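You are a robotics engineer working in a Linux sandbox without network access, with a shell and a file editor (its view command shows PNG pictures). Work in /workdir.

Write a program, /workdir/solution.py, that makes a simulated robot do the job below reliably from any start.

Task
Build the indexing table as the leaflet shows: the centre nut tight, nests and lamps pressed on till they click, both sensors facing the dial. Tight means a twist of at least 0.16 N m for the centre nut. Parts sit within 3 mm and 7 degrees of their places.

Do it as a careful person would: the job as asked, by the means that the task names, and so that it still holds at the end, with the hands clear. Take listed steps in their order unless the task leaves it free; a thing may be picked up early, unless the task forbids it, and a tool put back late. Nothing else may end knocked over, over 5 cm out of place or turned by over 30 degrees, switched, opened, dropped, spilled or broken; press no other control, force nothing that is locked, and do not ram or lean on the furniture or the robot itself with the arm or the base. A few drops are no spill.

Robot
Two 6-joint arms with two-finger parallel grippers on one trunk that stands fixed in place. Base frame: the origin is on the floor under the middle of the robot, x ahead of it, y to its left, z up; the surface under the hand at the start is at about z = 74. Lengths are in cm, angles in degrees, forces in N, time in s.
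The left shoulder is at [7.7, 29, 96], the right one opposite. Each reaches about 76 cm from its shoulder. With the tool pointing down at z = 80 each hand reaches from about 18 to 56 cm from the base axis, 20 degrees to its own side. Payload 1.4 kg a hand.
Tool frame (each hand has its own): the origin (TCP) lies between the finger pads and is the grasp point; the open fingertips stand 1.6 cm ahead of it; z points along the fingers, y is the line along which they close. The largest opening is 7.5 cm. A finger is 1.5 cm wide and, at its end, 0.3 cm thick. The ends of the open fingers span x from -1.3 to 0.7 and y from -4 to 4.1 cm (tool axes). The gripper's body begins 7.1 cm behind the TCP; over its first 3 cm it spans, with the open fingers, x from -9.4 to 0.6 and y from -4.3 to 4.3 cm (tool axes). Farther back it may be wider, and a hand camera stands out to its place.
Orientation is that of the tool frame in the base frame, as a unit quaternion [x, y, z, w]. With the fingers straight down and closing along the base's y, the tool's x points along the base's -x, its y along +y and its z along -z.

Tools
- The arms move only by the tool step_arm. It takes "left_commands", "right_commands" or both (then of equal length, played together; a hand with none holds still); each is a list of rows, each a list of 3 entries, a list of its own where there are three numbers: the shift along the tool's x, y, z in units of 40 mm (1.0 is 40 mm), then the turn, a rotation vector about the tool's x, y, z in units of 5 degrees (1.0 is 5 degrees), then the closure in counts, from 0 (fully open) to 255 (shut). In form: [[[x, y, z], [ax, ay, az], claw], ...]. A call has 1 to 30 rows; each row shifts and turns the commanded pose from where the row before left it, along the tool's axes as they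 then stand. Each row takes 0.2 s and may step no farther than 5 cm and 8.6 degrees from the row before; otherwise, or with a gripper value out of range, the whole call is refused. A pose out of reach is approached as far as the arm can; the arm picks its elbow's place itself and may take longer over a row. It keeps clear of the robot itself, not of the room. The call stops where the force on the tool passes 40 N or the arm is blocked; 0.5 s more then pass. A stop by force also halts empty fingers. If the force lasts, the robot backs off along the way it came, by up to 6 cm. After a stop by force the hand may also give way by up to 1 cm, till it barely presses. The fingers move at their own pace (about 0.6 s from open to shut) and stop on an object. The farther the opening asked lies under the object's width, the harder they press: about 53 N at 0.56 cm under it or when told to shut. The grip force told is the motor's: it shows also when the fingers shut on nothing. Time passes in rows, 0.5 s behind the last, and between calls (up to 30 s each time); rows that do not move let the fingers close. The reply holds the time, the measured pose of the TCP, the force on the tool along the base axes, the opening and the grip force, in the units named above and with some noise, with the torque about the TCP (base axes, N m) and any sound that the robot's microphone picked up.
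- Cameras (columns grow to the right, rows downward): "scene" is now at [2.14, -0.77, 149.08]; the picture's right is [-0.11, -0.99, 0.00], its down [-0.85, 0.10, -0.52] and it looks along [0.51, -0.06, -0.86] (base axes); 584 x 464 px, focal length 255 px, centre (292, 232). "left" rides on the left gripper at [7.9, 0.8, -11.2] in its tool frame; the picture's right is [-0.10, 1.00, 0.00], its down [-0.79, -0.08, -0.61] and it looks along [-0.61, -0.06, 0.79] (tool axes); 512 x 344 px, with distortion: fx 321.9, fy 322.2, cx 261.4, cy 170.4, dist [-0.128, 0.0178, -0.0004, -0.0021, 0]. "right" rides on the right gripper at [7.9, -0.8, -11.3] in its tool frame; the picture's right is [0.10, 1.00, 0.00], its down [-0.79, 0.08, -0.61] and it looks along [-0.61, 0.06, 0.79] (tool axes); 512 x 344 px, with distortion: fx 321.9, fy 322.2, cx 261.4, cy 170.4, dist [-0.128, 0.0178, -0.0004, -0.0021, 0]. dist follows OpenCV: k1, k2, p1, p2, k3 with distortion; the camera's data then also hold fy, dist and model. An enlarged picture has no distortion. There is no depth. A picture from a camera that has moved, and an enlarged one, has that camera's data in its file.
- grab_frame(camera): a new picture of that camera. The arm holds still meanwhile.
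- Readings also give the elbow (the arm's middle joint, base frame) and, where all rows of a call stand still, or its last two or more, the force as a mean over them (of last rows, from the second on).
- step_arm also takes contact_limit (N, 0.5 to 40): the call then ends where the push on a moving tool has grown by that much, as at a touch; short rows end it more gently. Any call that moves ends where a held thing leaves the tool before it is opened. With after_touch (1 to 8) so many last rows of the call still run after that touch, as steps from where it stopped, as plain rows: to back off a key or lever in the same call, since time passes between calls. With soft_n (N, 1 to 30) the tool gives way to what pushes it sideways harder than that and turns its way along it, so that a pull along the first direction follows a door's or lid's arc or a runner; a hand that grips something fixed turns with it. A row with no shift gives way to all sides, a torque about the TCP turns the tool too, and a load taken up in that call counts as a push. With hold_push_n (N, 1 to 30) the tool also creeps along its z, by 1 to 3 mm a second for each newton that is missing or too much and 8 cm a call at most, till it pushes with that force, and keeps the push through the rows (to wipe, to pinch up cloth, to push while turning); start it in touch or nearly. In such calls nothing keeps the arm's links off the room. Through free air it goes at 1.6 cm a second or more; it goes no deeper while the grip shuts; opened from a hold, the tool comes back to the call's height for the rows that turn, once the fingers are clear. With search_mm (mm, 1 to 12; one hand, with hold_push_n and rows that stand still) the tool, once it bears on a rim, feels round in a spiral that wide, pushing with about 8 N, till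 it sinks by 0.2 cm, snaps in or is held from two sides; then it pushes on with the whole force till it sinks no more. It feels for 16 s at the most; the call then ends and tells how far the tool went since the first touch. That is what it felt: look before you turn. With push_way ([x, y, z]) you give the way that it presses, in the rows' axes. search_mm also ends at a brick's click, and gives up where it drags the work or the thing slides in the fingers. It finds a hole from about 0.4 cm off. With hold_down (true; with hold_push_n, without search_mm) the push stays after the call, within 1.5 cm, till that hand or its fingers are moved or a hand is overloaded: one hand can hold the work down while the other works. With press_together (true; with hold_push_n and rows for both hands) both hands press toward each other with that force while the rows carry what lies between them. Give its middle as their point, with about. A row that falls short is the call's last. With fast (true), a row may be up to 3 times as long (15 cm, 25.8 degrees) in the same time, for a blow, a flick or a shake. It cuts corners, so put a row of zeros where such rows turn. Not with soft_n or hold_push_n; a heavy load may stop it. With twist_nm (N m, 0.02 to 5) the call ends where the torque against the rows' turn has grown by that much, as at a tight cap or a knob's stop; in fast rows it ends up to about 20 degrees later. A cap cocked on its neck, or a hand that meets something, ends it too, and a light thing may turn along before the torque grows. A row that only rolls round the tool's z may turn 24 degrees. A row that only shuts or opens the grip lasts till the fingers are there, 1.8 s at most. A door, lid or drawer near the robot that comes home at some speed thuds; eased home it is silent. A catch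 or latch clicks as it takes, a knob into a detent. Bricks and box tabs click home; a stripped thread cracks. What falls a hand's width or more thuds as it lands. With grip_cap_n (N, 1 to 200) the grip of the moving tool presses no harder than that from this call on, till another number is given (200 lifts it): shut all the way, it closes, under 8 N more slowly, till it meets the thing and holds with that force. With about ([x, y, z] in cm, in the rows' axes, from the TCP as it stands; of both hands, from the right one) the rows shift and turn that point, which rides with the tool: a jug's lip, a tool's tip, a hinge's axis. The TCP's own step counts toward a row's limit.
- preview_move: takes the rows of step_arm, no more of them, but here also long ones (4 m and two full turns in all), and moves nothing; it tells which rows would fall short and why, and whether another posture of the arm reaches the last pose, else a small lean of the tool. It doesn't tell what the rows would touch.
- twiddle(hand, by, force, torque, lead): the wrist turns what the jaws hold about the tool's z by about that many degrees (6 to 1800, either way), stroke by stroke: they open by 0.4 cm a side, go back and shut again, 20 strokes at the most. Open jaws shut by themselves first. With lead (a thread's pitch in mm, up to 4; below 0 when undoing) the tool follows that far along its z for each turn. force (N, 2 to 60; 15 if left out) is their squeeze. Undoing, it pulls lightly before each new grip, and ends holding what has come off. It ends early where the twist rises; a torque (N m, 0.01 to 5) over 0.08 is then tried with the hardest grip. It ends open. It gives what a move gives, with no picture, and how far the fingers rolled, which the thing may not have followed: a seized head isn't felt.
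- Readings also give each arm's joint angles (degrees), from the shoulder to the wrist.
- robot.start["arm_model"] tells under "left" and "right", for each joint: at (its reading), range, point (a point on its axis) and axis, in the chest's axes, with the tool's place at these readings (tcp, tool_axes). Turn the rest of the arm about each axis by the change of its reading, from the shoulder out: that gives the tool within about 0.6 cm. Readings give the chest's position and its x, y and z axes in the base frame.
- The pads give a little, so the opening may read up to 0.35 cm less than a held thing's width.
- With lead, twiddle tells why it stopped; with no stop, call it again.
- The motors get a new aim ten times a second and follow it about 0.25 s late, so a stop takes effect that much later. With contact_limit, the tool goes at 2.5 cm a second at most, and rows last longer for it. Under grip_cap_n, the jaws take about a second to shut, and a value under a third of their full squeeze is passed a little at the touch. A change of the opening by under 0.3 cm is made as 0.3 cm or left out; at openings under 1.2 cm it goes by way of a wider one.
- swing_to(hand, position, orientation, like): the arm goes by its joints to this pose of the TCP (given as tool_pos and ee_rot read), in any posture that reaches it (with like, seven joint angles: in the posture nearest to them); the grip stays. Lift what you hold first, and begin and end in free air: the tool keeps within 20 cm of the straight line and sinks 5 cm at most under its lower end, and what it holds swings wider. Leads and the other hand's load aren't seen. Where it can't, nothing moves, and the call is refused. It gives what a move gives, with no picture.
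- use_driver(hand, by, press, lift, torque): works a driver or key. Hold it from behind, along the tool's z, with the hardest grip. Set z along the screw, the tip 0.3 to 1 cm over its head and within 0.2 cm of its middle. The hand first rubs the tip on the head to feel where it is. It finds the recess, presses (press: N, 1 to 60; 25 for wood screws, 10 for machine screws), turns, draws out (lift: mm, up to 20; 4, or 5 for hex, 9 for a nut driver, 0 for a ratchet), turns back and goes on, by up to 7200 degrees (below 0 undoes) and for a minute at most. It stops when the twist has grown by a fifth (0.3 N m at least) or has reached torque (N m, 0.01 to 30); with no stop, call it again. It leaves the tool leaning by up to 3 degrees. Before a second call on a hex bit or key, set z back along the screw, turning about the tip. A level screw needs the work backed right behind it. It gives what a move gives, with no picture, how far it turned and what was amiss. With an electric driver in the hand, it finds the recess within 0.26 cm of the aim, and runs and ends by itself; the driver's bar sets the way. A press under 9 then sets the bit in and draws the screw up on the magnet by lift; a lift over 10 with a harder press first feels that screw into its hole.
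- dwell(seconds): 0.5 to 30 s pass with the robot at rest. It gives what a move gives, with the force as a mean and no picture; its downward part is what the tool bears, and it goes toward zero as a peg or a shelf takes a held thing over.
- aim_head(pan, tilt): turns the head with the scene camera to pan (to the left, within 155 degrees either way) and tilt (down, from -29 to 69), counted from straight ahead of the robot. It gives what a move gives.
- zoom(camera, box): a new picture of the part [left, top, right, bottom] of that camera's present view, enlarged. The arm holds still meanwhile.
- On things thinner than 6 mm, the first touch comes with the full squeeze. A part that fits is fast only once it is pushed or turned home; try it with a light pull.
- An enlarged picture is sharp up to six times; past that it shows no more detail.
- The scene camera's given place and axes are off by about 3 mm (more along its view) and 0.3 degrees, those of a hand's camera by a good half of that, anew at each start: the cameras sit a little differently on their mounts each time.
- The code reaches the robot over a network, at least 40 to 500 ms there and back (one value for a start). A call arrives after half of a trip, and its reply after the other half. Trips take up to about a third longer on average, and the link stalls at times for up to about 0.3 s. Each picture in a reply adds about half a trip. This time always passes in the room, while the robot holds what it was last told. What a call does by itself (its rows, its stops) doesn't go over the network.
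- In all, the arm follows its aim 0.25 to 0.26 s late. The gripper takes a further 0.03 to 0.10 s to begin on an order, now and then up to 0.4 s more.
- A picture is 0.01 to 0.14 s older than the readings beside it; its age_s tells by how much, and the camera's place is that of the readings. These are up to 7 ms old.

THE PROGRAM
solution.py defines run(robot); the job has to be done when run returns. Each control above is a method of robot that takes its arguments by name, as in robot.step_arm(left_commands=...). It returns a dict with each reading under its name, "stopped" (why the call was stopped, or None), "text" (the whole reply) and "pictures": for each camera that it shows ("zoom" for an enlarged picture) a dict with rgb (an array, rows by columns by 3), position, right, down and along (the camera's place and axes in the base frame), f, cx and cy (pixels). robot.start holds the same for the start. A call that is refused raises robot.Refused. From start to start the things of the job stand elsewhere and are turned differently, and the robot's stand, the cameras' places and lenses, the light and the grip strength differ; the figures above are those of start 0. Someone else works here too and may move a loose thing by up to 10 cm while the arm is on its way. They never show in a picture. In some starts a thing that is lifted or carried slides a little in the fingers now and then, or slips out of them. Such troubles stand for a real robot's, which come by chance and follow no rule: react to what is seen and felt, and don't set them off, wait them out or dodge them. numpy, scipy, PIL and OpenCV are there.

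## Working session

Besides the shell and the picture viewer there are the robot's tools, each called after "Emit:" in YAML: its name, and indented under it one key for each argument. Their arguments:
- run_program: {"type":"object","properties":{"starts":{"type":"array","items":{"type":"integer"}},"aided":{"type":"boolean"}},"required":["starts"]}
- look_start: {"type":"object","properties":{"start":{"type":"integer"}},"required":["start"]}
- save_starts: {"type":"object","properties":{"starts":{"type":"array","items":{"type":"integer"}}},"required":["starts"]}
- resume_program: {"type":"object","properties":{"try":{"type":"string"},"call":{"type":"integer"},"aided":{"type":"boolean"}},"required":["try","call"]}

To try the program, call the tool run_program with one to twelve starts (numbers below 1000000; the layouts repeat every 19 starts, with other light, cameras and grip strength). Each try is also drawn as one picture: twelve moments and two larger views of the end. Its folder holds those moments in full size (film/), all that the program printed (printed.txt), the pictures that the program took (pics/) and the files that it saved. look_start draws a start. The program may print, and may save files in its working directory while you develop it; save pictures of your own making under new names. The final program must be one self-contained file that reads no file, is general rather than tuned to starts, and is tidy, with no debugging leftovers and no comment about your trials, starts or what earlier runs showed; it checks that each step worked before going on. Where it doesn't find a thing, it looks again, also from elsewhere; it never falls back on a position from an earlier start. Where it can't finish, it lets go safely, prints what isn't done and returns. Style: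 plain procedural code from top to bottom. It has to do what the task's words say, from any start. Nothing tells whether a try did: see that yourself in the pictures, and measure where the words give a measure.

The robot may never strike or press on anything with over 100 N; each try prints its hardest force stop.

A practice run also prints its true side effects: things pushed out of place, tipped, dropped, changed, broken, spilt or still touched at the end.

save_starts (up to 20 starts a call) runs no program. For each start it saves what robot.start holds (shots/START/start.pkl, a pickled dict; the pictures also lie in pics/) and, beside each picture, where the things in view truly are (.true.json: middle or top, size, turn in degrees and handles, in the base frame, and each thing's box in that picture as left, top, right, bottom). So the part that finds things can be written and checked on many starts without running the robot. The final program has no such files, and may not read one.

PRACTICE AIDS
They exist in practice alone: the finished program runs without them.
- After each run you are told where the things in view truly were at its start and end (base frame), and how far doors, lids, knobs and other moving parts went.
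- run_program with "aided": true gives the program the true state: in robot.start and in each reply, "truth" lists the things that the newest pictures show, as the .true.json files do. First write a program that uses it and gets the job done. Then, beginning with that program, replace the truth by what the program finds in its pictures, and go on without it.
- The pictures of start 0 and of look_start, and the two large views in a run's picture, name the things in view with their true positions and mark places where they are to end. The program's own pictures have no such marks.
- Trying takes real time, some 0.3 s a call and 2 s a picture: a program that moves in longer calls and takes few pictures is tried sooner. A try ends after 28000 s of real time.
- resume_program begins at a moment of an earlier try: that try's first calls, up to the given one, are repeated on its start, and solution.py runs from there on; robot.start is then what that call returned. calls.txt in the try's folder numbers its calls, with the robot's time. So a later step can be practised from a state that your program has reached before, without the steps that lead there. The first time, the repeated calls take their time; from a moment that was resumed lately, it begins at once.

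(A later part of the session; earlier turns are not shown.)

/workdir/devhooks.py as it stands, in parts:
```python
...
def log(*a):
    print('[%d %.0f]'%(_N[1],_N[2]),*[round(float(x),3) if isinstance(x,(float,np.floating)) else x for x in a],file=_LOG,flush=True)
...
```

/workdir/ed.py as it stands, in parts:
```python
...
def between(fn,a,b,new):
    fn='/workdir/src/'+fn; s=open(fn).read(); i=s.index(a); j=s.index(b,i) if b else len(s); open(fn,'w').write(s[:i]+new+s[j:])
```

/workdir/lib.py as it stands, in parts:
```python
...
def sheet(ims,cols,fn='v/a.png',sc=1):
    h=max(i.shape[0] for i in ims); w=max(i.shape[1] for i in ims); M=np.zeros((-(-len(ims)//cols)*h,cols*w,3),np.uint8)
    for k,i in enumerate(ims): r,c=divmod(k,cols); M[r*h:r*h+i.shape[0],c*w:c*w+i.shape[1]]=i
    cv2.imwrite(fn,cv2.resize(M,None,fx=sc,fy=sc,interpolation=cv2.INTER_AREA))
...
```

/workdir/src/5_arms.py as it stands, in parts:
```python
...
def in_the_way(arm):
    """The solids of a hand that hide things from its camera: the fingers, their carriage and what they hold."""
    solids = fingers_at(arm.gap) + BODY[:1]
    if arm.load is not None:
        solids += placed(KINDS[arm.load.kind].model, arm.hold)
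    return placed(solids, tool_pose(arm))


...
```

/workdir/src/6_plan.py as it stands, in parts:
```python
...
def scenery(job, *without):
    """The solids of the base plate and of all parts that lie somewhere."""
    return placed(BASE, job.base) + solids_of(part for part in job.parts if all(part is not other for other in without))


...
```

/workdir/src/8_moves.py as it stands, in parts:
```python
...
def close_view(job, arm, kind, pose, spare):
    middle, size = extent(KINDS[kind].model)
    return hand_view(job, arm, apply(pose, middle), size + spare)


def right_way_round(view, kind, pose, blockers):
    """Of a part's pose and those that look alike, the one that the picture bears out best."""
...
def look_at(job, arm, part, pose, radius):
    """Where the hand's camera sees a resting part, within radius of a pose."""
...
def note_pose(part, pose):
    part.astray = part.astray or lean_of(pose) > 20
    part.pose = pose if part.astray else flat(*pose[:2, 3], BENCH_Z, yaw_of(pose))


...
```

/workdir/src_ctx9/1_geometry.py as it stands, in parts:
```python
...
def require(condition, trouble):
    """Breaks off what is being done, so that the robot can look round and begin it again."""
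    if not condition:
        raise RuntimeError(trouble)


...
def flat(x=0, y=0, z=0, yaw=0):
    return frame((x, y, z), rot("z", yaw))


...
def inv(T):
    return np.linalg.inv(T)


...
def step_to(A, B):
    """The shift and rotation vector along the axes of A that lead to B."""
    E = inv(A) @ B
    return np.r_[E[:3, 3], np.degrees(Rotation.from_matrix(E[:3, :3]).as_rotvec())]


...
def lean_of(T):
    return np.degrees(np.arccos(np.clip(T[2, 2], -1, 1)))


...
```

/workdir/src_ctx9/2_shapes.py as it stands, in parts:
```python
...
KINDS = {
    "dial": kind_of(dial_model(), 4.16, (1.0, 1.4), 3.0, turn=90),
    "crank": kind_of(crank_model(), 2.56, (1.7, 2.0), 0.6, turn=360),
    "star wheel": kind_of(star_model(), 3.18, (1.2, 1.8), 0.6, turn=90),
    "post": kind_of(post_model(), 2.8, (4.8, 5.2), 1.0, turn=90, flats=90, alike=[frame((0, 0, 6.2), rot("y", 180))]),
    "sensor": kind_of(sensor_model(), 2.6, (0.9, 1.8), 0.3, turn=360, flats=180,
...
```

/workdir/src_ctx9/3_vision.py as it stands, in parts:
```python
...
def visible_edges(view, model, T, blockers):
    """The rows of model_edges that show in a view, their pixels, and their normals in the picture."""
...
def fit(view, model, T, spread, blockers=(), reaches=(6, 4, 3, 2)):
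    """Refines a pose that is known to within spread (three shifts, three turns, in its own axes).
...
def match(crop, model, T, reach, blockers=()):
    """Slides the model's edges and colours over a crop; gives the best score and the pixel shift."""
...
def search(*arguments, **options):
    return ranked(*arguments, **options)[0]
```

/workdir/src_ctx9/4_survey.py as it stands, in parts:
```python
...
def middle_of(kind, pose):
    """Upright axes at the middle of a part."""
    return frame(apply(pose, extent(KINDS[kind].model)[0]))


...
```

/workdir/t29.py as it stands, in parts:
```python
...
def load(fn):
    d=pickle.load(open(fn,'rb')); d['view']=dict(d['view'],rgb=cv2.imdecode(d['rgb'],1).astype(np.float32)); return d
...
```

```bash
cd /workdir && cat src/8_moves.py
```

```text
# ---------------------------------------------------------------- looking round

def find_fixtures(job):
    """Finds the base plate, the leaflet and the bench; the plate also shows how the head camera is off."""
    for pan in (0, 20, -20):
        take_readings(job, job.robot.aim_head(pan=pan, tilt=58))
        wide, close = bench_pictures(job)
        found = find_base(close)
        if found["share"] > 0.3:
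            break
    require(found["share"] > 0.3, "the base plate is not in sight")
    job.base = flat(*found["pose"][:2, 3], PLATE_Z, yaw_of(found["pose"]))
    wide["pose"] = job.head = job.base @ inv(found["pose"]) @ close["pose"]
    job.leaflet = find_leaflet(wide, job.base)["pose"]
    job.bench = find_bench(wide, job.base)


def survey(job):
    """Sees with the head camera which parts are still where they were, and finds the others."""
    view = dict(bench_pictures(job)[1], pose=job.head)
    for step in reversed(done_steps(job)):
        if step.rise < 2 and not step.fasten and all(other.on != step.name for other in done_steps(job)):
            found = fit(view, KINDS[step.kind].model, step.part.pose, (0.15, 0.15, 0.05, 0.5, 0.5, 3),
                        fixed_solids(job, step.part))
            log('  still', step.name, found["share"], found["count"])
            if found["count"] > 40 and found["share"] < 0.66:
                step.part.pose, step.part = None, None
    for part in loose_parts(job):
        if in_sight(job, view, part):
            found = sighted_at(job, view, part, part.pose)
            part.pose = found["pose"] if found["score"] > 0.35 else None
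    step = next_step(job)
    log('  missing', [p.kind for p in missing_parts(job)] if len(missing_parts(job)) < 9 else 'many'); sought = missing_parts(job)
    for part in missing_parts(job, step.kind)[:1] if step else ():
        part.astray = True
        found = sighted_at(job, view, part, raised(seat_of(job, step), step.rest / 2))
        part.pose = found["pose"] if found["score"] > 0.35 else None
    for astray in (False, True):
        find_parts(job, view, astray)
    log('SURVEY', [(p.kind, None if p.pose is None else p.pose[:3, 3], p.astray) for p in sought if len(sought) < 9 or p.pose is None or p.astray]); keep_survey(job, view)


def look_from(job, arm, point, turn, tilt, distance):
    """A picture of a point from a hand that is turned aside so far and tilted at least so much."""
    x, y, _ = point - shoulder(arm.hand)
    R = tool_turn(np.degrees(np.arctan2(y, x)) + turn, tilt + np.arange(0, 30, 5))
    poses = frame(point - R @ (distance * np.array([-0.42, 0, 0.9]) + arm.mount[:3, 3]), R)
    poses[:, 2, 3] = np.maximum(poses[:, 2, 3], PLATE_Z + 13)
    travel(job, arm, poses[(strain(arm, poses) + 0.1 * np.arange(len(poses))).argmin()])
    return hand_view(job, arm)


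def calibrate_on_base(job, arm):
    """Looks at the base plate from several sides and fits the arm's errors."""
    for side in ((0, 0, 32), (-55, 5, 29), (-20, 25, 27), (20, 0, 25), (55, 15, 27)):
        view = look_from(job, arm, apply(job.base, (1.5, -2, 0)), *side)
        if not arm.sightings:
            on_plate = silhouette(view, BASE[:1], job.base) > 0
            arm.gain = arm.gain * 146 / np.median(view["rgb"][on_plate], 0)
            view = hand_view(job, arm)
        blockers = in_the_way(arm) + solids_of(job.parts)
        guesses = [job.base @ flat(yaw=yaw) for yaw in range(-8, 9, 2)]
        pose, _ = search(view, BASE, guesses, 4, blockers, pixels_per_cm=4)
        found = fit(view, BASE, pose, (2, 2, 2, 5, 5, 5), blockers, (14, 10, 7, 5, 3, 2))
        if found["share"] > 0.45:
            note_sighting(job, arm, found)
            calibrate(job, arm)
    log('CAL', arm.hand, len(arm.sightings), arm.errors)
    require(len(arm.sightings) >= 3, "the hand's camera doesn't see the base plate")


def search_by_hand(job, arm):
    """Looks for missing parts behind the table, on it and beside it, from where the head can't look."""
    side, arm.asked_gap = SIDES[arm.hand], OPENING
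    for x, y, turn in ((17, 2 * side, -35), (0, 0, -20), (-5, 0, 45), (10, 35 * side, 0)):
        if missing_parts(job):
            view = look_from(job, arm, apply(job.base, (x, y, 0)), turn * side, -5, 30)
            for astray in (False, True):
                find_parts(job, view, astray, in_the_way(arm))
            log('  by hand', arm.hand, x, y, [p.kind for p in missing_parts(job)]); keep_survey(job, view)


def look_round(job):
    if job.base is None:
        find_fixtures(job)
    survey(job)
    for arm in job.arms.values():
        if len(arm.sightings) < 3:
            calibrate_on_base(job, arm)
        search_by_hand(job, arm)
        park(job, arm)


def close_view(job, arm, kind, pose, spare):
    middle, size = extent(KINDS[kind].model)
    return hand_view(job, arm, apply(pose, middle), size + spare)


def right_way_round(view, kind, pose, blockers):
    """Of a part's pose and those that look alike, the one that the picture bears out best."""
    poses, scores = [pose, *(pose @ other for other in kind.alike)], []
    for guess in poses:
        found = fit(view, kind.model, guess, (0.15, 0.15, 0.15, 1, 1, 1), blockers, (6, 3))
        scores.append(found["share"] + search(view, kind.model, [found["pose"]], 0.08, blockers, 14)[1])
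    log('  alike', scores[0], np.sort(scores)[::-1][:3]) if len(scores) > 1 else None
    return poses[np.argmax(scores)] if max(scores) > scores[0] + 0.05 else pose


def look_at(job, arm, part, pose, radius):
    """Where the hand's camera sees a resting part, within radius of a pose."""
    kind = KINDS[part.kind]
    view = close_view(job, arm, part.kind, pose, radius)
    blockers = in_the_way(arm) + scenery(job, part)
    if len(visible_edges(view, kind.model, pose, blockers)[0]) < 25:
        return pose
    lean = 6 if part.astray else 0.3
    spread = (0.6, 0.6, 0.5, lean, lean, 5 if kind.turn else 0.01)
    for slide, yaws, pixels_per_cm in ((radius, range(-42, 43, 6), 8), (0.25, range(-12, 13, 3), 14)):
        pivot = middle_of(part.kind, pose)
        guesses = [pivot @ flat(yaw=yaw) @ inv(pivot) @ pose for yaw in (yaws if kind.turn or part.astray else [0])]
        best, score = search(view, kind.model, guesses, slide, blockers, pixels_per_cm, level=False)
        fits = [fit(view, kind.model, start, spread, blockers, (12, 8, 5, 3)) for start in (pose, best)]
        found = fits[0] if fits[0]["share"] > fits[1]["share"] + 0.1 else fits[1]
        pose = found["pose"]
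    log('  look', part.kind, score, found["share"], step_to(part.pose, pose))
    if score + found["share"] < 1.05:
        part.pose = None
    require(part.pose is not None, "it isn't where it was")
    if radius > 1 and len(kind.alike) and (part.astray or kind.turn == 360):
        return right_way_round(view, kind, pose, blockers)
    return pose


def note_pose(part, pose):
    part.astray = part.astray or lean_of(pose) > 20
    part.pose = pose if part.astray else flat(*pose[:2, 3], BENCH_Z, yaw_of(pose))


# ---------------------------------------------------------------- taking parts

def held_pose(arm):
    return tool_pose(arm) @ arm.hold


def holding_at(arm, place, height=0.0):
    """The tool's pose that has the held part so high over a place."""
    return raised(place, height) @ inv(arm.hold)


def squeezed(kind, hold):
    """The pose in the tool that the flat jaws give to a part: between them, and square to them."""
    heading = yaw_of(inv(hold) @ flat(yaw=90)) - 90
    if KINDS[kind].flats:
        heading = heading - wrapped(heading, 90)
    lean = np.degrees(np.arctan2(hold[0, 2], hold[2, 2]))
    return frame(hold[:3, 3] * [1, 0, 1], rot("y", lean) @ rot("z", -heading))


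def close_on(job, arm, part, pose, grip, force):
    """Brings the open jaws round a resting part, by sight, and shuts them on it; gives its pose."""
    width = KINDS[part.kind].width
    for _ in range(3):
        creep(job, arm, pose @ grip)
        pose = look_at(job, arm, part, pose, 0.6)
        miss = apply(tool_pose(arm), PAD) - apply(pose @ grip, PAD)
        log('  grip miss', miss)
        if (norm(miss[:2]) < 0.3 and abs(miss[2]) < 0.2) or miss[2] > 1.2:
            break
    require(norm(miss) < 0.7, "the jaws don't get round it")
    set_gap(job, arm, 0, grip_cap_n=force)
    log('  gap', arm.gap)
    require(0.7 * width < arm.gap < width + 0.6, "the jaws missed it")
    arm.load, arm.hold = part, squeezed(part.kind, inv(tool_pose(arm)) @ pose)
    part.pose = None
    return pose


def pick_up(job, arm, part, grip):
    """Looks at a part from above and grips it, unless it lies so that another grip has to be chosen."""
    kind, planned = KINDS[part.kind], part.pose
    above = apply(planned, kind.corners)[:, 2].max() + 2.6 - apply(planned @ grip, PAD)[2]
    arm.asked_gap = kind.width * (np.abs(grip[:2, 1]).sum() if kind.flats else 1) + JAW_PLAY
    travel(job, arm, raised(planned @ grip, max(HOVER, above)))
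    stay(job, arm)
    pose = look_at(job, arm, part, planned, 1.8)
    note_pose(part, pose)
    change = step_to(planned, part.pose)
    if norm(change[:3]) > 1.2 or norm(change[3:]) > 10 or np.isinf(strain(arm, [part.pose @ grip])[0]):
        log('  REPLAN', change)
        return
    move(job, arm, raised(pose @ grip, 1.5))
    pose = look_at(job, arm, part, pose, 0.6)
    creep(job, arm, raised(pose @ grip, 1.0))
    short = norm(apply(grip, PAD)[:2])
    close_on(job, arm, part, pose, grip, LIGHT_GRIP if short > 0.5 else FIRM_GRIP)


def check_hold(job, arm):
    """Sees that the part is still in the fingers, and measures it anew where it has slid."""
    kind, guess = KINDS[arm.load.kind], held_pose(arm)
    if arm.gap < 0.6 * kind.width:
        arm.load = None
    require(arm.load is not None, "it slipped out of the fingers")
    view = close_view(job, arm, arm.load.kind, guess, 0.8)
    blockers = placed(fingers_at(arm.gap), tool_pose(arm))
    across = tool_pose(arm)[:3, 1]
    pivot = frame(apply(guess, extent(kind.model)[0]), np.c_[np.cross(across, guess[:3, 2]), across, guess[:3, 2]])
    spin = 3 if kind.turn and not kind.flats else 0.1
    found = fit_about(view, kind.model, guess, pivot, (0.05, 0.05, 0.05, 0.2, 0.5, spin), blockers)
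    start = guess
    if found["share"] < 0.7:
        guesses = [raised(pivot, -drop) @ frame(R=rot("y", lean) @ rot("z", yaw)) @ inv(pivot) @ guess
                   for drop in (0, 0.4, 0.8, 1.2) for lean in (0, -8, 8, -16, 16)
                   for yaw in ((0, -6, 6, -12, 12) if spin > 1 else (0,))]
        start, _ = search(view, kind.model, guesses, 0.4, blockers, 12, level=False)
        start = tool_pose(arm) @ squeezed(arm.load.kind, inv(tool_pose(arm)) @ start)
    loose = fit_about(view, kind.model, start, pivot, (0.5, 0.1, 0.5, 0.3, 5, spin), blockers, (14, 10, 6, 4, 3))
    log('  hold', found["step"], found["share"], 'loose', step_to(guess, loose["pose"]), loose["share"], 'SLID' if loose["share"] > found["share"] + 0.12 else '')
    if loose["share"] > found["share"] + 0.12:
        found = loose
    arm.hold = inv(tool_pose(arm)) @ found["pose"]


def open_jaws(job, arm):
    """Takes the strain off a part that stands, and opens the jaws round it."""
    part = arm.load
    part.pose, part.astray, arm.load = held_pose(arm), True, None
    play(job, arm, paced(arm, [arm.motors + arm.droop], 1.0))
    set_gap(job, arm, KINDS[part.kind].width + JAW_PLAY)


def let_go(job, arm):
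    open_jaws(job, arm)
    move(job, arm, raised(tool_pose(arm), HOVER))


# ---------------------------------------------------------------- putting parts on

# Where to aim at each try: off by so much in x and y, and turned by so much.
TRIES = [(0, 0, 0), (0, 0, 0), (0, 0, 0), (0.14, 0, 1.5), (-0.07, 0.12, -1.5), (-0.07, -0.12, 0),
         (-0.22, 0, 3), (0.11, -0.19, -3), (0.11, 0.19, 0), (0, 0, 0), (0.3, 0, -5), (0, 0.3, 5), (-0.3, 0, 0), (0, -0.3, 0)]


def see_seat(job, arm, step):
    """A step's seat as this arm sees it now: by the base plate first, then by what it sits on."""
    view, shift = hand_view(job, arm), np.eye(4)
    built = placed(BASE, job.base) + solids_of(other.part for other in done_steps(job))
    found = fit_about(view, built, np.eye(4), job.base, (0.2, 0.2, 0.2, 0.3, 0.3, 0.3), in_the_way(arm))
    found["pose"] = found["pose"] @ job.base
    if found["share"] > 0.4:
        before = camera_pose(arm)
        note_sighting(job, arm, found)
        calibrate(job, arm)
        view["pose"] = camera_pose(arm)
        shift = view["pose"] @ inv(before) @ found["pose"] @ inv(job.base)
    carrier = job.steps.get(step.on)
    while carrier and carrier.on and not KINDS[carrier.kind].turn:
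        carrier = job.steps[carrier.on]
    if carrier is None or not KINDS[carrier.kind].turn:
        return shift @ seat_of(job, step)
    riders = [other.part for other in done_steps(job) if rides_on(job, other, carrier)]
    found = fit_about(view, solids_of(riders), shift, shift @ carrier.part.pose, (0.06, 0.06, 0.04, 0.15, 0.15, 2),
                      in_the_way(arm) + placed(scenery(job, *riders), shift))
    log('  carrier', carrier.name, found["step"], found["share"], found["count"], 'yaw', carrier.yaw + found["step"][5])
    if found["share"] < 0.4:
        return shift @ seat_of(job, step)
    seat = found["pose"] @ seat_of(job, step)
    carrier.yaw = np.clip(carrier.yaw + found["step"][5], -6, 6)
    restack(job)
    return seat


def height_over(arm, place):
    return held_pose(arm)[2, 3] - place[2, 3]


def sink(job, arm, place, top, bottom):
    """Lowers the held part past the height top, bit by bit while it goes; tells how high it stops."""
    goal = top - 0.6
    while True:
        lower(job, arm, holding_at(arm, place, goal), 3.5)
        height = height_over(arm, place)
        log('  sink', goal, step_to(place, held_pose(arm)))
        if goal <= bottom or height > goal + 0.3:
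            return height
        goal = max(height - 1.0, bottom)


def wiggle(job, arm, place, height):
    """Turns a part that has caught on its shaft to and fro, under a light push."""
    poses = [holding_at(arm, place @ flat(yaw=yaw), height - 0.3) for yaw in (1.5, 3, 4.5, 1.5, -1.5, -3, -4.5, -2, 1, 0)]
    play(job, arm, leading(arm, poses, 3.5))


def holds_fast(job, arm):
    """Tries with a light pull whether the held part is fastened."""
    pose = held_pose(arm)
    lower(job, arm, holding_at(arm, pose, 0.4), -5)
    lifted = height_over(arm, pose)
    lower(job, arm, holding_at(arm, pose), 1)
    log('  pull', lifted)
    return lifted < 0.75


def click_home(job, arm):
    """Presses harder and harder until the part clicks, and eases off again; tells whether it did."""
    joints = arm.motors
    for push in (18, 23, 28, 33, 38):
        if not arm.load.clicked:
            play(job, arm, paced(arm, [joints + bearing(arm, joints, push)], 0.6))
            log('  press', push, arm.load.clicked, job.robot.last[arm.hand + '_wrist_force'])
    stay(job, arm, joints)
    log('  click', arm.load.clicked, arm.hand)
    require(arm.load.clicked or not holds_fast(job, arm), "it is stuck without a click")
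    return arm.load.clicked


def feel_on(job, arm, step, turn):
    """Carries the held part to its seat and tries round about until it goes on; gives the seat as seen."""
    seat, height, entered = seat_of(job, step), step.rise, False
    travel(job, arm, holding_at(arm, seat @ turn, step.rise + 1.6))
    for count, (x, y, yaw) in enumerate(TRIES):
        if count % 3 == 0 or entered:
            settle(job, arm, holding_at(arm, seat @ turn, min(step.rise, height + 1) + 1.0), learning=0 if count else 0.3)
            check_hold(job, arm)
            seat = see_seat(job, arm, step)
        place = seat @ flat(x, y, 0, yaw) @ turn
        settle(job, arm, holding_at(arm, place, min(step.rise, height + 0.3) + 0.6))
        log('  hover', count, step_to(seat @ turn, held_pose(arm)))
        height = sink(job, arm, place, min(step.rise, height + 0.3), step.rest - 0.2)
        if step.rest + 0.3 < height < step.rise - 0.9:
            wiggle(job, arm, place, height)
            log('  wiggled', height, height_over(arm, place))
            height = sink(job, arm, place, height_over(arm, place), step.rest - 0.2)
        entered = height < step.rest + (0.1 if step.fasten == "screw" else 0.2) + 0.015 * count
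        if entered and (step.fasten != "click" or click_home(job, arm)):
            log('  HOME', step.name, count, step_to(seat @ turn, held_pose(arm)))
            return seat
    raise RuntimeError("it doesn't go on")


def stroke(job, arm, place, grip, end, drop=0.0, push=0.0, **options):
    """Takes a grip round an upright axis to the turn end; gives how far that was clockwise, and any stop."""
    def still_to_go():
        return yaw_of(inv(place @ flat(yaw=end)) @ tool_pose(arm) @ inv(grip))

    angle = still_to_go()
    poses = [place @ flat(0, 0, -share * drop, end + (1 - share) * angle) @ grip for share in np.linspace(0, 1, 40)[1:]]
    stopped = play(job, arm, paced(arm, leading(arm, poses, push), 4.0), **options)["stopped"]
    return angle - still_to_go(), stopped


def turn_nut(job, arm, seat, turns, push):
    """One stroke down the thread under a light grip, which ends where the twist rises."""
    place, drop = frame(held_pose(arm)[:3, 3], seat[:3, :3]), THREAD_PITCH * (turns[0] - turns[1]) / 360
    return stroke(job, arm, place, inv(arm.hold), turns[1], drop, push, twist_nm=0.28, grip_cap_n=LIGHT_GRIP)


def tighten(job, arm):
    """Turns the nut on in small steps; tells whether the twist shows it to be tight."""
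    start, twists = held_pose(arm), []
    for turned in range(3, 46, 3):
        reply = play(job, arm, leading(arm, [holding_at(arm, start @ flat(yaw=-turned))] * 3))
        twists.append(reply[arm.hand + "_torque"][2])
        log('  tighten', turned, reply[arm.hand + "_torque"])
        if twists[-1] > 0.45:
            return True
    return np.median(twists[-7:]) > 0.3


def screw_down(job, arm, seat, turns):
    """Runs the caught nut down its thread, gripping it anew for each stroke, and tightens it."""
    nut, grip = arm.load, inv(arm.hold)
    grip[:3, 3] -= np.r_[apply(grip, PAD)[:2], apply(grip, FINGERS[1]["corners"])[:, 2].min() - KINDS["nut"].tips[0]]
    seen, left, firm = held_pose(arm), min(height_over(arm, seat), THREAD_LENGTH), False
    for _ in range(50):
        place = frame(seen[:3, 3], seat[:3, :3])
        open_jaws(job, arm)
        stroke(job, arm, place, grip, turns[0])
        seen = close_on(job, arm, nut, place @ flat(yaw=turns[0]), grip, FIRM_GRIP if firm else LIGHT_GRIP)
        if firm and tighten(job, arm):
            return
        turned, stopped = (0, None) if firm else turn_nut(job, arm, seat, turns, 0)
        left -= THREAD_PITCH * turned / 360
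        firm = not firm and (bool(stopped) or left < 0)
        log('  stroke', turned, left, step_to(seat, seen)[:3], firm)
    raise RuntimeError("the nut doesn't get tight")


def longest_stroke(job, arm, seat):
    """The two turns of the held nut between which the hand moves most freely."""
    turns = np.arange(0, 360, 10)
    costs = turn_costs(job, arm, seat, turns, 0)
    options = [(maximum_filter1d(costs, 2 * half + 1, mode="wrap") - 0.25 * half, half) for half in range(3, 8)]
    costs, half = min(options, key=lambda option: option[0].min())
    require(np.isfinite(costs.min()), "the hand can't turn the nut")
    return turns[costs.argmin()] + 10 * half, turns[costs.argmin()] - 10 * half


def best_turn(job, arm, place, rise):
    """The turn at which the held part is best set at a place."""
    turns = turns_of(arm.load.kind)
    costs = turn_costs(job, arm, place, turns, rise)
    log('  turn cost', costs.min())
    require(np.isfinite(costs.min()), "the hand can't set it there with this grip")
    return turns[costs.argmin()]


def centre_dial(job, arm):
    """Turns the dial, by the part that the hand has just set on it, to the middle of its play."""
    dial = job.steps["dial"]
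    turned = yaw_of(inv(job.base) @ dial.part.pose)
    log('  dial turned', turned)
    if abs(turned) > 1:
        settle(job, arm, job.base @ flat(yaw=-turned) @ inv(job.base) @ tool_pose(arm))
        dial.yaw -= turned / 2


def check_seated(job, arm, step):
    """Sees that a part that has been let go sits on its seat; else it counts as loose again."""
    part, kind, seat = step.part, KINDS[step.kind], see_seat(job, arm, step)
    blockers = in_the_way(arm) + placed(scenery(job, part), seat @ inv(seat_of(job, step)))
    spread = (0.1, 0.1, 0.3, 1, 1, 3 if kind.turn else 0.01)
    view = close_view(job, arm, step.kind, seat, 0.5)
    found = fit(view, kind.model, seat, spread, blockers)
    miss = step_to(seat, right_way_round(view, kind, found["pose"], blockers) if kind.turn == 360 else found["pose"])
    log('  SEATED', step.name, miss, found["share"], found["count"])
    sits = found["count"] < 25 or (found["share"] > 0.45 and np.abs(miss[:3]).max() < 0.3 and norm(miss[3:]) < 6)
    if not sits and not part.clicked:
        step.part = None
    require(step.part, "it doesn't sit right")
    step.yaw = miss[5]
    restack(job)


def put_on(job, arm, step):
    """Sets the held part on its seat, unless it is caught there already, fastens it and lets go."""
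    part, seat = arm.load, seat_of(job, step)
    turns = longest_stroke(job, arm, seat) if step.fasten == "screw" else [best_turn(job, arm, seat, step.rise)]
    caught = step.fasten and norm(step_to(seat, held_pose(arm))[:3]) < 1.5 and holds_fast(job, arm)
    if not caught:
        seat = feel_on(job, arm, step, flat(yaw=turns[0]))
    if step.fasten == "screw":
        if not caught:
            turn_nut(job, arm, seat, turns, 3)
            require(holds_fast(job, arm), "the nut hasn't caught the thread")
        screw_down(job, arm, seat, turns)
    elif caught:
        settle(job, arm, holding_at(arm, flat(*held_pose(arm)[:3, 3], yaw_of(held_pose(arm)))))
        require(click_home(job, arm), "it doesn't click")
    if step.on and rides_on(job, job.steps[step.on], job.steps["dial"]):
        centre_dial(job, arm)
    let_go(job, arm)
    step.part = part
    restack(job)
    check_seated(job, arm, step)


def put_down(job, arm, spot):
    """Sets the held part on the bench."""
    part = arm.load
    place = spot @ flat(yaw=best_turn(job, arm, spot, 0))
    travel(job, arm, holding_at(arm, place, 1.5))
    check_hold(job, arm)
    require(sink(job, arm, place, 0.6, -1.0) < 1.2, "something is in the way on the bench")
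    let_go(job, arm)
    part.moves, part.astray = part.moves + 1, False
    note_pose(part, part.pose)
```

```bash
cd /workdir && cat devhooks.py build.py xf.py x16.py rep.sh lg.sh pf.py ed.py lib.py; ls; ls runs | tail -30; du -sh runs
```

```text
# ======== dev hooks
import pickle, time, os, base64, traceback
np.set_printoptions(precision=2,suppress=True,linewidth=200)
_LOG=open('log.txt','w'); _N=[0,0,0.]; _T0=time.time()
def log(*a):
    print('[%d %.0f]'%(_N[1],_N[2]),*[round(float(x),3) if isinstance(x,(float,np.floating)) else x for x in a],file=_LOG,flush=True)
def _draw(view,items,blockers=()):
    im=np.clip(view['rgb'][:,:,::-1],0,255).astype(np.uint8).copy()
    for (model,T),col in zip(items,[(0,255,255),(255,0,255),(0,255,0),(0,128,255)]*19):
        X,u,n=visible_edges(view,model,T,blockers)
        for x,y in u: cv2.circle(im,(int(x*16),int(y*16)),9,col,-1,cv2.LINE_AA,4)
    return im
_fit=fit; KEEP=[False]
def fit(view,model,T,spread,blockers=(),reaches=(6,4,3,2)):
    f=_fit(view,model,T,spread,blockers,reaches)
    if view['rgb'].shape[1]==512:
        _N[0]+=1; os.makedirs('f',exist_ok=True)
        im=_draw(view,[(model,f['pose'])],blockers); cv2.putText(im,'%d c%d %.2f'%(_N[0],_N[1],f['share']),(4,14),0,.5,(0,0,255),1)
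        cv2.imwrite('f/%03d.jpg'%_N[0],im)
        name=next((k for k,v in KINDS.items() if v.model[0]['corners'] is model[0]['corners']),'model')
        log('   fit',_N[0],name,'share %.2f n %d'%(f['share'],f['count']),step_to(T,f['pose']))
        if KEEP[0]: pickle.dump(dict(rgb=cv2.imencode('.png',np.clip(view['rgb'],0,255).astype('uint8'))[1],view={k:view[k] for k in('f','centre','pose')},name=name,T=T,pose=f['pose'],blockers=blockers,spread=spread,model=model),open('f/%03d.pkl'%_N[0],'wb'))
    return f
class _Robot:
    def __init__(s,r): s._r=r; s.start=r.start; s.Refused=r.Refused; s.last=r.start
    def __getattr__(s,n):
        def call(**kw):
            r=getattr(s._r,n)(**kw); _N[1]+=1
            if 'time_s' in r: _N[2]=r['time_s']; s.last=r
            opts={k:v for k,v in kw.items() if not k.endswith('commands')}
            if n not in('zoom','grab_frame'):
                h=kw.get('hand') or ('left' if 'left_commands' in kw else 'right')
                extra={k:v for k,v in r.items() if k not in s.start and k not in('stopped','text','pictures','truth','stops so far') and not k.startswith('stopped') and 'allow' not in k and 'mean' not in k}
                if VERBOSE[0] or r.get('stopped') or extra: log('  ',n,h[0],len(kw.get(h+'_commands',[])),opts or '','F',r.get(h+'_wrist_force'),'gap',r.get(h+'_finger_gap'),r.get(h+'_finger_force'),r.get('stopped') or '',extra or '')
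            return r
        return call
VERBOSE=[True]
def checkpoint(job,name):
    d={k:v for k,v in vars(job).items() if k not in('robot','wide')}
    d['wide']={h:dict(v,rgb=np.zeros((344,512,0))) for h,v in job.wide.items()}
    pickle.dump((d,_N[1]),open(f'ck_{name}.pkl','wb')); log('checkpoint',name,'call',_N[1])
def restore(robot,blob):
    d,n=pickle.loads(base64.b64decode(blob)); _N[1]=n
    return SimpleNamespace(robot=robot,**d)
def shot(job,name,cam='scene',at=None,mag=5):
    p=job.robot.grab_frame(camera=cam)['pictures'][cam]
    if at is not None:
        v=as_view(p); size=np.array(p['rgb'].shape[1::-1]); c=np.clip(project(v,at),size/mag/2,size-size/mag/2)
        p=job.robot.zoom(camera=cam,box=np.r_[c-size/mag/2,c+size/mag/2].tolist())['pictures']['zoom']
    cv2.imwrite(f's_{name}.jpg',p['rgb'][:,:,::-1]); return p

def keep_survey(job,view):
    im=_draw(view,[(KINDS[p.kind].model,p.pose) for p in job.parts if p.pose is not None]); cv2.imwrite('survey%d.jpg'%_N[1],im)
    cv2.imwrite('survey%d.png'%_N[1],np.clip(view['rgb'][:,:,::-1],0,255).astype('uint8'))
    pickle.dump(dict(view={k:view[k] for k in('f','centre','pose')},job={k:v for k,v in vars(job).items() if k not in('robot','wide')}),open('survey%d.pkl'%_N[1],'wb'))
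_next_plan=next_plan; _CK=set()
def next_plan(job,step):
    if step.name not in _CK: _CK.add(step.name); checkpoint(job,step.name.replace(' ','_'))
    return _next_plan(job,step)
def go(job):
    try:
        work(job)
        if next_step(job): log('FAILED',next_step(job).name)
        checkpoint(job,'end')
        clear_hands(job)
        for arm in job.arms.values(): park(job,arm)
        shot(job,'end',at=apply(job.base,(1.5,-2,3)),mag=4)
    except Exception: log('CRASH',traceback.format_exc())
    log('END',len(done_steps(job)),'real',time.time()-_T0)

# usage: build.py [exp.py [checkpoint.pkl]]  -> solution.py   (no args: clean build, log(...) lines stripped)
import sys,glob,base64,re
s=''.join(open(f).read() for f in sorted(glob.glob('/workdir/src/[1-9]_*.py')))
if len(sys.argv)>1:
    s+=open('/workdir/devhooks.py').read()
    if len(sys.argv)>2: s+='BLOB=%r\n'%base64.b64encode(open(sys.argv[2],'rb').read())
    s+=open(sys.argv[1]).read()
else: s=re.sub(r'(?m)^ *log\(.*\n','',s)
open('/workdir/solution.py','w').write(s.rstrip('\n')+'\n'); compile(s,'solution','exec')

def run(robot):
    robot=_Robot(robot); VERBOSE[0]=False; KEEP[0]=True
    go(restore(robot,BLOB) if 'BLOB' in globals() else new_job(robot))

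_rng=[None]; _count=[None]
_play=play
def play(job,arm,aims,**options):
    if _count[0] is None or arm.load is None or options: return _play(job,arm,aims,**options)
    aims=np.array(aims)
    if len(aims)<=_count[0]:
        _count[0]-=len(aims); return _play(job,arm,aims)
    k=_count[0]; _count[0]=None
    part=arm.load
    if k: _play(job,arm,aims[:k])
    log('DROP',part.kind,held_pose(arm)[:3,3])
    arm.asked_gap=min(7.5,arm.gap+1.0)
    if _rng[0].random()<0.5:
        T=nudged(tool_pose(arm),np.r_[0,0,0,0,_rng[0].choice([-12,12]),0]) ; g=arm.asked_gap; arm.asked_gap=0
        _play(job,arm,leading(arm,[T])); arm.asked_gap=g
    _play(job,arm,aims[k:k+3])
    arm.load=None; stay(job,arm); arm.asked_gap=0
    raise RuntimeError('it slipped out of the fingers (injected)')
_pick_up=pick_up
def pick_up(job,arm,part,grip):
    _count[0]=None
    _pick_up(job,arm,part,grip)
    if arm.load is not None and _rng[0].random()<0.2 and norm(apply(inv(job.base),held_pose(arm)[:3,3])[:2])>8: _count[0]=int(_rng[0].integers(3,24))
_check_hold=check_hold
def check_hold(job,arm):
    _count[0]=None; _check_hold(job,arm)
def run(robot):
    _rng[0]=np.random.default_rng(int(abs(robot.start['left_tool_pos'][0]*1e4+robot.start['right_tool_pos'][1]*100)))
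    robot=_Robot(robot); VERBOSE[0]=False; KEEP[0]=True
    go(new_job(robot))
#!/bin/bash
# rep.sh <run> : short report
for d in $(ls -d runs/$1_start* | sort -t t -k3 -n); do echo "== $(basename $d) $(grep -h END $d/log.txt | cut -c1-40)"; grep -hE "DROP|REPLAN|TROUBLE|FAILED|CRASH|SLID|SURVEY \[\(|lean [1-9]|, 90\)|short 0.[1-9]|short 1" $d/log.txt | sed 's/array//g; s/  */ /g' | cut -c1-${2:-150} | head -${3:-14}; done
#!/bin/bash
# lg.sh run_start from to [width]
awk -F'[][ ]' -v a=$2 -v b=$3 '$2>=a && $2<=b' runs/$1/log.txt | grep -v "   fit" | sed 's/array//g; s/  */ /g' | cut -c1-${4:-150}
# pf.py run_dir cols scale calls... : last fit overlay of each call -> v/a.png
import cv2,re,sys
from lib import sheet
d=sys.argv[1]; ims=[]; LL=open(d+'/log.txt').readlines()
for c in sys.argv[4:]:
    L=[l for l in LL if re.match(r'\[%s .* fit '%c,l)]
    if L: ims.append(cv2.imread(d+'/f/%03d.jpg'%int(L[-1].split()[3])))
sheet(ims,int(sys.argv[2]),sc=float(sys.argv[3]))
def sub(fn,a,b):
    fn='/workdir/src/'+fn; s=open(fn).read(); assert s.count(a)==1,(fn,a,s.count(a)); open(fn,'w').write(s.replace(a,b))
def between(fn,a,b,new):
    fn='/workdir/src/'+fn; s=open(fn).read(); i=s.index(a); j=s.index(b,i) if b else len(s); open(fn,'w').write(s[:i]+new+s[j:])
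import glob,pickle,time,os
for f in sorted(glob.glob('/workdir/src/[1-9]_*.py')): exec(compile(open(f).read(),f,'exec'))
np.set_printoptions(precision=2,suppress=True,linewidth=170)
def draw(view,items,sc=1,blockers=()):
    im=cv2.resize(np.clip(view['rgb'][:,:,::-1],0,255).astype(np.uint8),None,fx=sc,fy=sc,interpolation=cv2.INTER_CUBIC)
    for (model,T),col in zip(items,[(0,255,255),(255,0,255),(0,255,0),(0,128,255)]*19):
        X,u,n=visible_edges(view,model,T,blockers)
        for x,y in (u+.5)*sc-.5: cv2.circle(im,(int(x*16),int(y*16)),10,col,-1,cv2.LINE_AA,4)
    return im
def sheet(ims,cols,fn='v/a.png',sc=1):
    h=max(i.shape[0] for i in ims); w=max(i.shape[1] for i in ims); M=np.zeros((-(-len(ims)//cols)*h,cols*w,3),np.uint8)
    for k,i in enumerate(ims): r,c=divmod(k,cols); M[r*h:r*h+i.shape[0],c*w:c*w+i.shape[1]]=i
    cv2.imwrite(fn,cv2.resize(M,None,fx=sc,fy=sc,interpolation=cv2.INTER_AREA))
def log(*a): pass
a1.py
a2.py
a3.py
a4.py
a5.py
build.py
cal.pkl
cal2.pkl
dev.py
devhooks.py
dims.py
e1.py
e2.py
e3.py
e4.py
ed.py
lg.sh
lib.py
mont.py
pf.py
pics
rep.sh
runs
shots
solution.py
src
src_ctx6
src_ctx7
src_ctx8
src_ctx9
start0
t1.py
t10.py
t11.py
t12.py
t13.py
t14.py
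t15.py
t16.py
t17.py
t18.py
t19.py
t2.py
t20.py
t21.py
t22.py
t23.py
t24.py
t25.py
t26.py
t27.py
t28.py
t29.py
t3.py
t30.py
t31.py
t32.py
t33.py
t34.py
t35.py
t36.py
t37.py
t38.py
t39.py
t4.py
t40.py
t41.py
t5.py
t6.py
t7.py
t8.py
t9.py
v
vis.py
x1.py
x10.py
x11.py
x12.py
x13.py
x14.py
x15.py
x16.py
x17.py
x2.py
x3.py
x4.py
x5.py
x6.py
x7.py
x8.py
x9.py
xf.py
033_start35
033_start39
033_start42
033_start43
033_start45
033_start47
033_start51
034_start16
035_start20
035_start21
035_start23
035_start24
035_start26
035_start28
035_start29
035_start32
035_start33
035_start34
035_start54
035_start73
036_start38
036_start40
036_start41
036_start44
036_start46
036_start48
036_start49
036_start50
036_start55
036_start56
28G	runs
```

```bash
cd /workdir && python3 build.py && cp -r src src_ctx10 && ./lg.sh 036_start50 435 500 170
```

```text
[437 675] look nut 0.953 0.896 [ -0.06 -0.16 0.16 0.48 2.12 166.98]
[437 675] grip miss [-0.11 0.07 -0.08]
[438 677] gap 2.9
[439 683] stroke 165.444 0.47 [ 0. -0.02 0.56] False
[445 693] look nut 0.991 0.979 [ -0.29 0.11 -0.06 0.37 2.12 141.44]
[445 693] grip miss [-0.03 -0.01 0.11]
[446 696] gap 2.87
[447 701] stroke 142.599 0.421 [-0.01 0.03 0.49] False
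[453 710] look nut 0.963 0.894 [ -0.11 -0.18 0. 0.96 1.96 169.58]
[453 710] grip miss [-0.05 0.06 0.09]
[454 712] gap 2.9
[455 718] step_arm l 24 {'twist_nm': 0.28, 'grip_cap_n': 25} F [-0.2, 1.2, -3.3] gap 2.87 22.8 stopped in row 24 (left hand): the force on the tool passed its limit at 48
[456 719] stroke 161.892 0.365 [-0.03 -0.01 0.42] True
[465 733] look nut 0.964 0.968 [ -0.24 -0.43 0.27 -1.52 4.6 158.83]
[465 733] grip miss [-0.03 -0.02 0.02]
[466 735] gap 2.87
[467 736] tighten 3 [0.05, 0.04, 0.01]
[468 738] tighten 6 [-0.04, -0.08, 0.05]
[469 739] tighten 9 [0.22, 0.02, 0.08]
[470 740] tighten 12 [0.14, 0.02, 0.05]
[471 742] tighten 15 [0.08, 0.02, 0.03]
[472 743] tighten 18 [-0.05, -0.23, 0.06]
[473 744] tighten 21 [0.23, 0.17, 0.01]
[474 746] tighten 24 [0.17, 0.01, 0.06]
[475 747] tighten 27 [0.18, -0.11, 0.05]
[476 749] tighten 30 [0.21, 0.03, 0.02]
[477 750] tighten 33 [0.09, 0.05, 0.02]
[478 751] tighten 36 [0.15, 0.08, -0.01]
[479 753] tighten 39 [0.0, -0.2, 0.06]
[480 754] tighten 42 [0.2, 0.06, 0.02]
[481 756] tighten 45 [0.07, -0.21, 0.06]
[481 756] stroke 0 0.365 [-0.02 -0. 0.44] False
[487 762] look nut 0.945 0.916 [-0.12 0.02 0.06 -0.03 0.74 62.98]
[487 762] grip miss [0.02 0.06 0.09]
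[488 765] gap 2.84
[489 768] step_arm l 30 {'twist_nm': 0.28, 'grip_cap_n': 25} F [-5.0, 3.2, 2.4] gap 2.84 26.3 stopped in row 9 (left hand): the force on the tool passed its limit at 51 N
[490 769] stroke -39.568 0.378 [-0.04 -0.02 0.4 ] True
[496 775] look nut 0.955 0.916 [ 0.07 -0.18 -0.15 -0.67 0.04 -66.57]
[496 775] grip miss [-0.17 -0. -0.05]
[497 777] gap 2.87
[498 779] tighten 3 [0.04, 0.05, 0.06]
[499 780] tighten 6 [0.01, 0.01, 0.11]
[500 781] tighten 9 [-0.12, -0.06, 0.04]
```

```bash
cd /workdir && ./lg.sh 036_start50 395 436 170; ./lg.sh 036_start50 510 560 170 | grep -v tighten; grep -E "^ *(45[3-6]|48[7-9]|490)" runs/036_start50/calls.txt | cut -c1-300; grep -c "passed its limit" runs/03[3-6]_start*/log.txt | grep -v ":0"
```

```text
[400 609] look nut 0.806 0.841 [ 0.18 -0.41 -0.35 0.07 0.19 6. ]
[402 611] look nut 0.968 0.955 [-0.06 -0.17 -0.1 -0.5 -0.3 -6. ]
[410 620] look nut 0.916 0.977 [-0.02 -0.15 -0.02 -0.43 -0.21 3. ]
[410 620] grip miss [ 0.03 -0.08 -0.11]
[411 621] gap 2.84
[416 631] hold [ 0.03 0. 0.03 -0. 0.06 -0. ] 0.915 loose [ 0.05 -0.1 -0.02 -0.04 -0.02 0. ] 0.914 
[419 637] hover 0 [ 0.04 -0.06 1.54 0.04 0.08 -0.03]
[420 639] sink 0.4 [ 0.07 -0.02 0.57 0.06 0.05 -0.07]
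[420 639] HOME centre nut 0 [ 0.07 -0.02 0.57 0.06 0.05 -0.07]
[423 649] pull 0.295
[429 658] look nut 0.96 0.936 [ -0.15 -0.17 -0. 0.14 1.46 131.2 ]
[429 658] grip miss [ 0.22 -0.04 -0.01]
[430 661] gap 2.87
[431 666] stroke 130.992 0.528 [-0.04 -0.05 0.57] False
[512 798] stroke 0 0.378 [-0.01 0.01 0.42] False
[520 807] look nut 0.951 0.926 [-0.19 0.01 0.12 0.01 0.99 23.96]
[520 807] grip miss [-0.03 0.07 -0.15]
[521 810] gap 2.84
[522 815] stroke 136.857 0.331 [-0.04 -0.05 0.48] False
[529 826] look nut 0.95 0.915 [ -0.12 -0.1 0.02 -0.35 2.05 118.84]
[529 826] grip miss [-0.05 0.04 -0. ]
[530 828] gap 2.9
[531 833] stroke 118.705 0.29 [-0.07 -0.04 0.35] False
[538 843] look nut 0.882 0.885 [ -0.01 -0.19 0.23 -1.05 1.88 124.68]
[538 843] grip miss [-0.11 0.02 -0.06]
[539 846] gap 2.9
[540 850] stroke 124.672 0.246 [-0.04 -0.02 0.37] False
[546 859] look nut 0.866 0.904 [ -0.08 0.01 0.1 -0.64 1.62 127.66]
[546 859] grip miss [-0.08 -0.03 0.11]
[547 862] gap 2.87
[548 867] stroke 127.675 0.202 [ 0.01 -0.01 0.27] False
[554 876] look nut 0.895 0.937 [ -0.11 -0.15 0.12 -0.23 2. 124.66]
[554 876] grip miss [-0.03 0.07 0.09]
[555 879] gap 2.84
[556 883] stroke 124.69 0.159 [-0.04 -0.01 0.18] False
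453 710.4 s zoom
454 712.5 s step_arm
455 718.3 s step_arm
456 719.3 s swing_to
487 762.7 s zoom
488 765.0 s step_arm
489 767.7 s step_arm
490 768.7 s swing_to
runs/036_start50/log.txt:2
```

```bash
cd /workdir && cat t32.py; ls runs/036_start50 | head -60
```

```text
from lib import *
def upgrade(job):
    for p in job.parts: p.__dict__.setdefault('moves',0)
    for a in job.arms.values(): a.body=np.r_[filling(BODY, 1.6), filling(camera_housing(a.mount), 0.8)]
    return job
def load_ck(fn):
    d,n=pickle.load(open(fn,'rb')); return upgrade(SimpleNamespace(**d))
calls.txt
ck_blue_workpiece.pkl
ck_centre_nut.pkl
ck_crank.pkl
ck_dial.pkl
ck_end.pkl
ck_far_post.pkl
ck_far_sensor.pkl
ck_green_lamp.pkl
ck_green_workpiece.pkl
ck_left_post.pkl
ck_left_sensor.pkl
ck_nest_for_blue.pkl
ck_nest_for_green.pkl
ck_nest_for_red.pkl
ck_nest_for_yellow.pkl
ck_red_lamp.pkl
ck_red_workpiece.pkl
ck_short_bush.pkl
ck_star_wheel.pkl
ck_tall_bush.pkl
ck_yellow_workpiece.pkl
f
film
film.png
log.txt
pics
printed.txt
s_end.jpg
s_trouble118.jpg
s_trouble155.jpg
s_trouble354.jpg
s_trouble730.jpg
s_trouble836.jpg
solution.py
survey1255.jpg
survey1255.pkl
survey1255.png
survey134.jpg
survey134.pkl
survey134.png
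survey171.jpg
survey171.pkl
survey171.png
survey29.jpg
survey29.pkl
survey29.png
survey369.jpg
survey369.pkl
survey369.png
survey746.jpg
survey746.pkl
survey746.png
survey852.jpg
survey852.pkl
survey852.png
```

```bash
cd /workdir && python3 - <<'E'
from ed import *
between('8_moves.py','def look_at(','def note_pose(','''def look_at(job, arm, part, given, radius):
    """Where the hand's camera sees a resting part, within radius of a given pose."""
    kind, pose = KINDS[part.kind], given
    view = close_view(job, arm, part.kind, pose, radius)
    blockers = in_the_way(arm) + scenery(job, part)
    if len(visible_edges(view, kind.model, pose, blockers)[0]) < 25:
        return pose
    may_lean = (part.astray and radius > 1) or lean_of(pose) > 8
    spread = (0.6, 0.6, 0.5, *[6 if may_lean else 0.3] * 2, 5 if kind.turn else 0.01)
    for slide, yaws, pixels_per_cm in ((radius, range(-42, 43, 6), 8), (0.25, range(-12, 13, 3), 14)):
        pivot = middle_of(part.kind, pose)
        guesses = [pivot @ flat(yaw=yaw) @ inv(pivot) @ pose for yaw in (yaws if kind.turn or may_lean else [0])]
        best, score = search(view, kind.model, guesses, slide, blockers, pixels_per_cm, level=False)
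        fits = [fit(view, kind.model, start, spread, blockers, (12, 8, 5, 3)) for start in (pose, best)]
        found = fits[0] if fits[0]["share"] > fits[1]["share"] + 0.1 else fits[1]
        pose = found["pose"] @ flat(yaw=0 if kind.turn else -step_to(given, found["pose"])[5])
    log('  look', part.kind, score, found["share"], step_to(part.pose, pose))
    if score + found["share"] < 1.05:
        part.pose = None
    require(part.pose is not None, "it isn't where it was")
    if radius > 1 and len(kind.alike) and (part.astray or kind.turn == 360):
        return right_way_round(view, kind, pose, blockers)
    return pose


''')
E
./lg.sh 036_start46 905 960 150; echo; ./lg.sh 036_start55 262 312 150
```

```text
[906 1568] TROUBLE nest for yellow it slipped out of the fingers (injected)
[922 1578] missing ['nest']
[922 1578] SURVEY [('nest', ([ 48.06, -21.24, 74. ]), False)]
[922 1578] CARRY nest -> nest for yellow right tilt 30.0 short 0.0 cost 2.171 from [ 48.06 -21.24 74. ] lean 0
[926 1592] look nest 1.087 0.928 [-0.25 -0.03 -0.08 -0.05 0. -0. ]
[928 1594] look nest 1.104 0.928 [ 0.07 0.02 -0.07 -0.08 0.06 -0. ]
[937 1605] look nest 1.048 0.971 [ 0.09 0.05 -0.05 -0.08 0.18 -0. ]
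[937 1605] grip miss [ 0.01 -0.06 -0.04]
[938 1608] gap 3.67
[938 1608] turn cost 1.047
[944 1620] hold [ 0. 0.04 0.02 -0. 0.03 -0. ] 1.0 loose [-0. 0.08 0.06 0.49 0.35 0. ] 0.98 
[945 1620] carrier dial [-0.01 -0.01 0.01 -0.03 0.02 0.12] 0.957 395 yaw 0.161
[947 1626] hover 0 [ 0.27 -0.43 1.82 -1.12 -0.71 -0.26]
[948 1629] sink 0.0 [ 0.52 -0.9 1.63 -2.47 -1.39 -0.18]
[950 1634] hover 1 [ 0.25 -0.59 1.78 -1.35 -0.74 -0.3 ]
[951 1636] sink 0.0 [ 0.49 -1.03 1.59 -2.59 -1.37 -0.14]
[953 1641] hover 2 [ 0.17 -0.42 1.82 -0.93 -0.5 -0.29]
[954 1644] sink 0.0 [ 0.47 -0.97 1.61 -2.5 -1.32 -0.19]
[957 1649] hold [-0.01 -0.01 -0.03 -0.01 0.14 -0. ] 0.98 loose [-0.02 0.02 -0.02 0.37 0.27 0. ] 0.96 
[958 1649] carrier dial [ 0. -0. -0. -0.03 0.01 1.57] 0.959 394 yaw 1.733
[960 1655] hover 3 [ 0.13 -0.41 1.85 -1.18 -0.59 1.41]

[263 435] look nut 0.989 1.0 [-0.13 0.19 0.03 -0.11 0.16 0. ]
[263 435] grip miss [-0.1 0.04 -0.07]
[264 437] gap 2.81
[266 440] DROP nut [58.95 -1.59 81.82]
[268 443] TROUBLE centre nut it slipped out of the fingers (injected)
[283 452] missing ['nut']
[283 452] SURVEY [('nut', ([61.01, -1.87, 74. ]), False)]
[283 452] CARRY nut -> centre nut right tilt 32.5 short 0.0 cost 7.826 from [61.01 -1.87 74. ] lean 0
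[287 469] look nut 0.764 0.65 [ 0.09 -0.29 -0.42 0. -0.01 -0. ]
[289 471] look nut 0.819 0.653 [ 0. -0.01 -0.52 0.01 -0.01 0. ]
[299 483] look nut 0.71 0.806 [ 0.02 0.03 -0.51 0.02 -0.01 0. ]
[299 483] grip miss [-0.01 0. 0.05]
[300 485] gap 2.77
[305 496] hold [ 0.02 0.01 0.02 0. 0.03 -0. ] 0.487 loose [ 0.02 0.03 0.17 1.04 -2.22 0. ] 0.608 SLID
[308 502] hover 0 [-0.08 0.21 1.17 0.22 0.19 -0.06]
[309 505] sink 0.4 [-0.03 0.21 0.74 0.13 -0.03 0.1 ]
[309 505] HOME centre nut 0 [-0.03 0.21 0.74 0.13 -0.03 0.1 ]
[312 514] pull 1.77
[312 514] TROUBLE centre nut the nut hasn't caught the thread
```

```bash
cd /workdir && cat > t42.py <<'E'
# show raw pictures of given calls: t42.py cols scale run:call ...
import cv2,re,sys,pickle,numpy as np
from lib import sheet
def pkl_of(run,c,which=-1):
    L=[l for l in open(f'/workdir/runs/{run}/log.txt') if re.match(r'\[%s .* fit '%c,l)]
    return pickle.load(open(f'/workdir/runs/{run}/f/%03d.pkl'%int(L[which].split()[3]),'rb'))
if __name__=='__main__':
    ims=[]
    for a in sys.argv[3:]:
        run,c=a.split(':'); im=cv2.imdecode(pkl_of(run,c)['rgb'],1)[:,:,::-1]
        ims.append(np.clip(255*(im/255.)**0.6,0,255).astype('uint8'))
    sheet(ims,int(sys.argv[1]),sc=float(sys.argv[2]))
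E
grep -h "look nest" runs/036_start46/log.txt | head -4; grep -h "look nut" runs/036_start55/log.txt | head -3
python3 t42.py 3 0.75 036_start46:926 036_start46:928 036_start46:937 036_start55:287 036_start55:289 036_start55:299
```

```text
[613 1123]   look nest 1.177 1.0 [-0.63 -0.24 -0.29 -0.12  0.02 -0.  ]
[615 1125]   look nest 1.212 1.0 [ 0.15 -0.01 -0.34 -0.23  0.05  0.  ]
[629 1143]   look nest 1.206 0.986 [ 0.2   0.02 -0.31 -0.3   0.12 -0.  ]
[654 1183]   look nest 1.001 0.909 [ 0.14  0.1  -0.11  0.06  0.54 33.  ]
[235 401]   look nut 0.797 0.911 [-0.11 -0.36  0.06 -0.01  0.02 -0.  ]
[237 403]   look nut 0.936 0.986 [-0.09  0.13  0.04 -0.04  0.08 -0.  ]
[254 424]   look nut 1.007 1.0 [-0.1   0.18  0.04 -0.08  0.11  0.  ]
```

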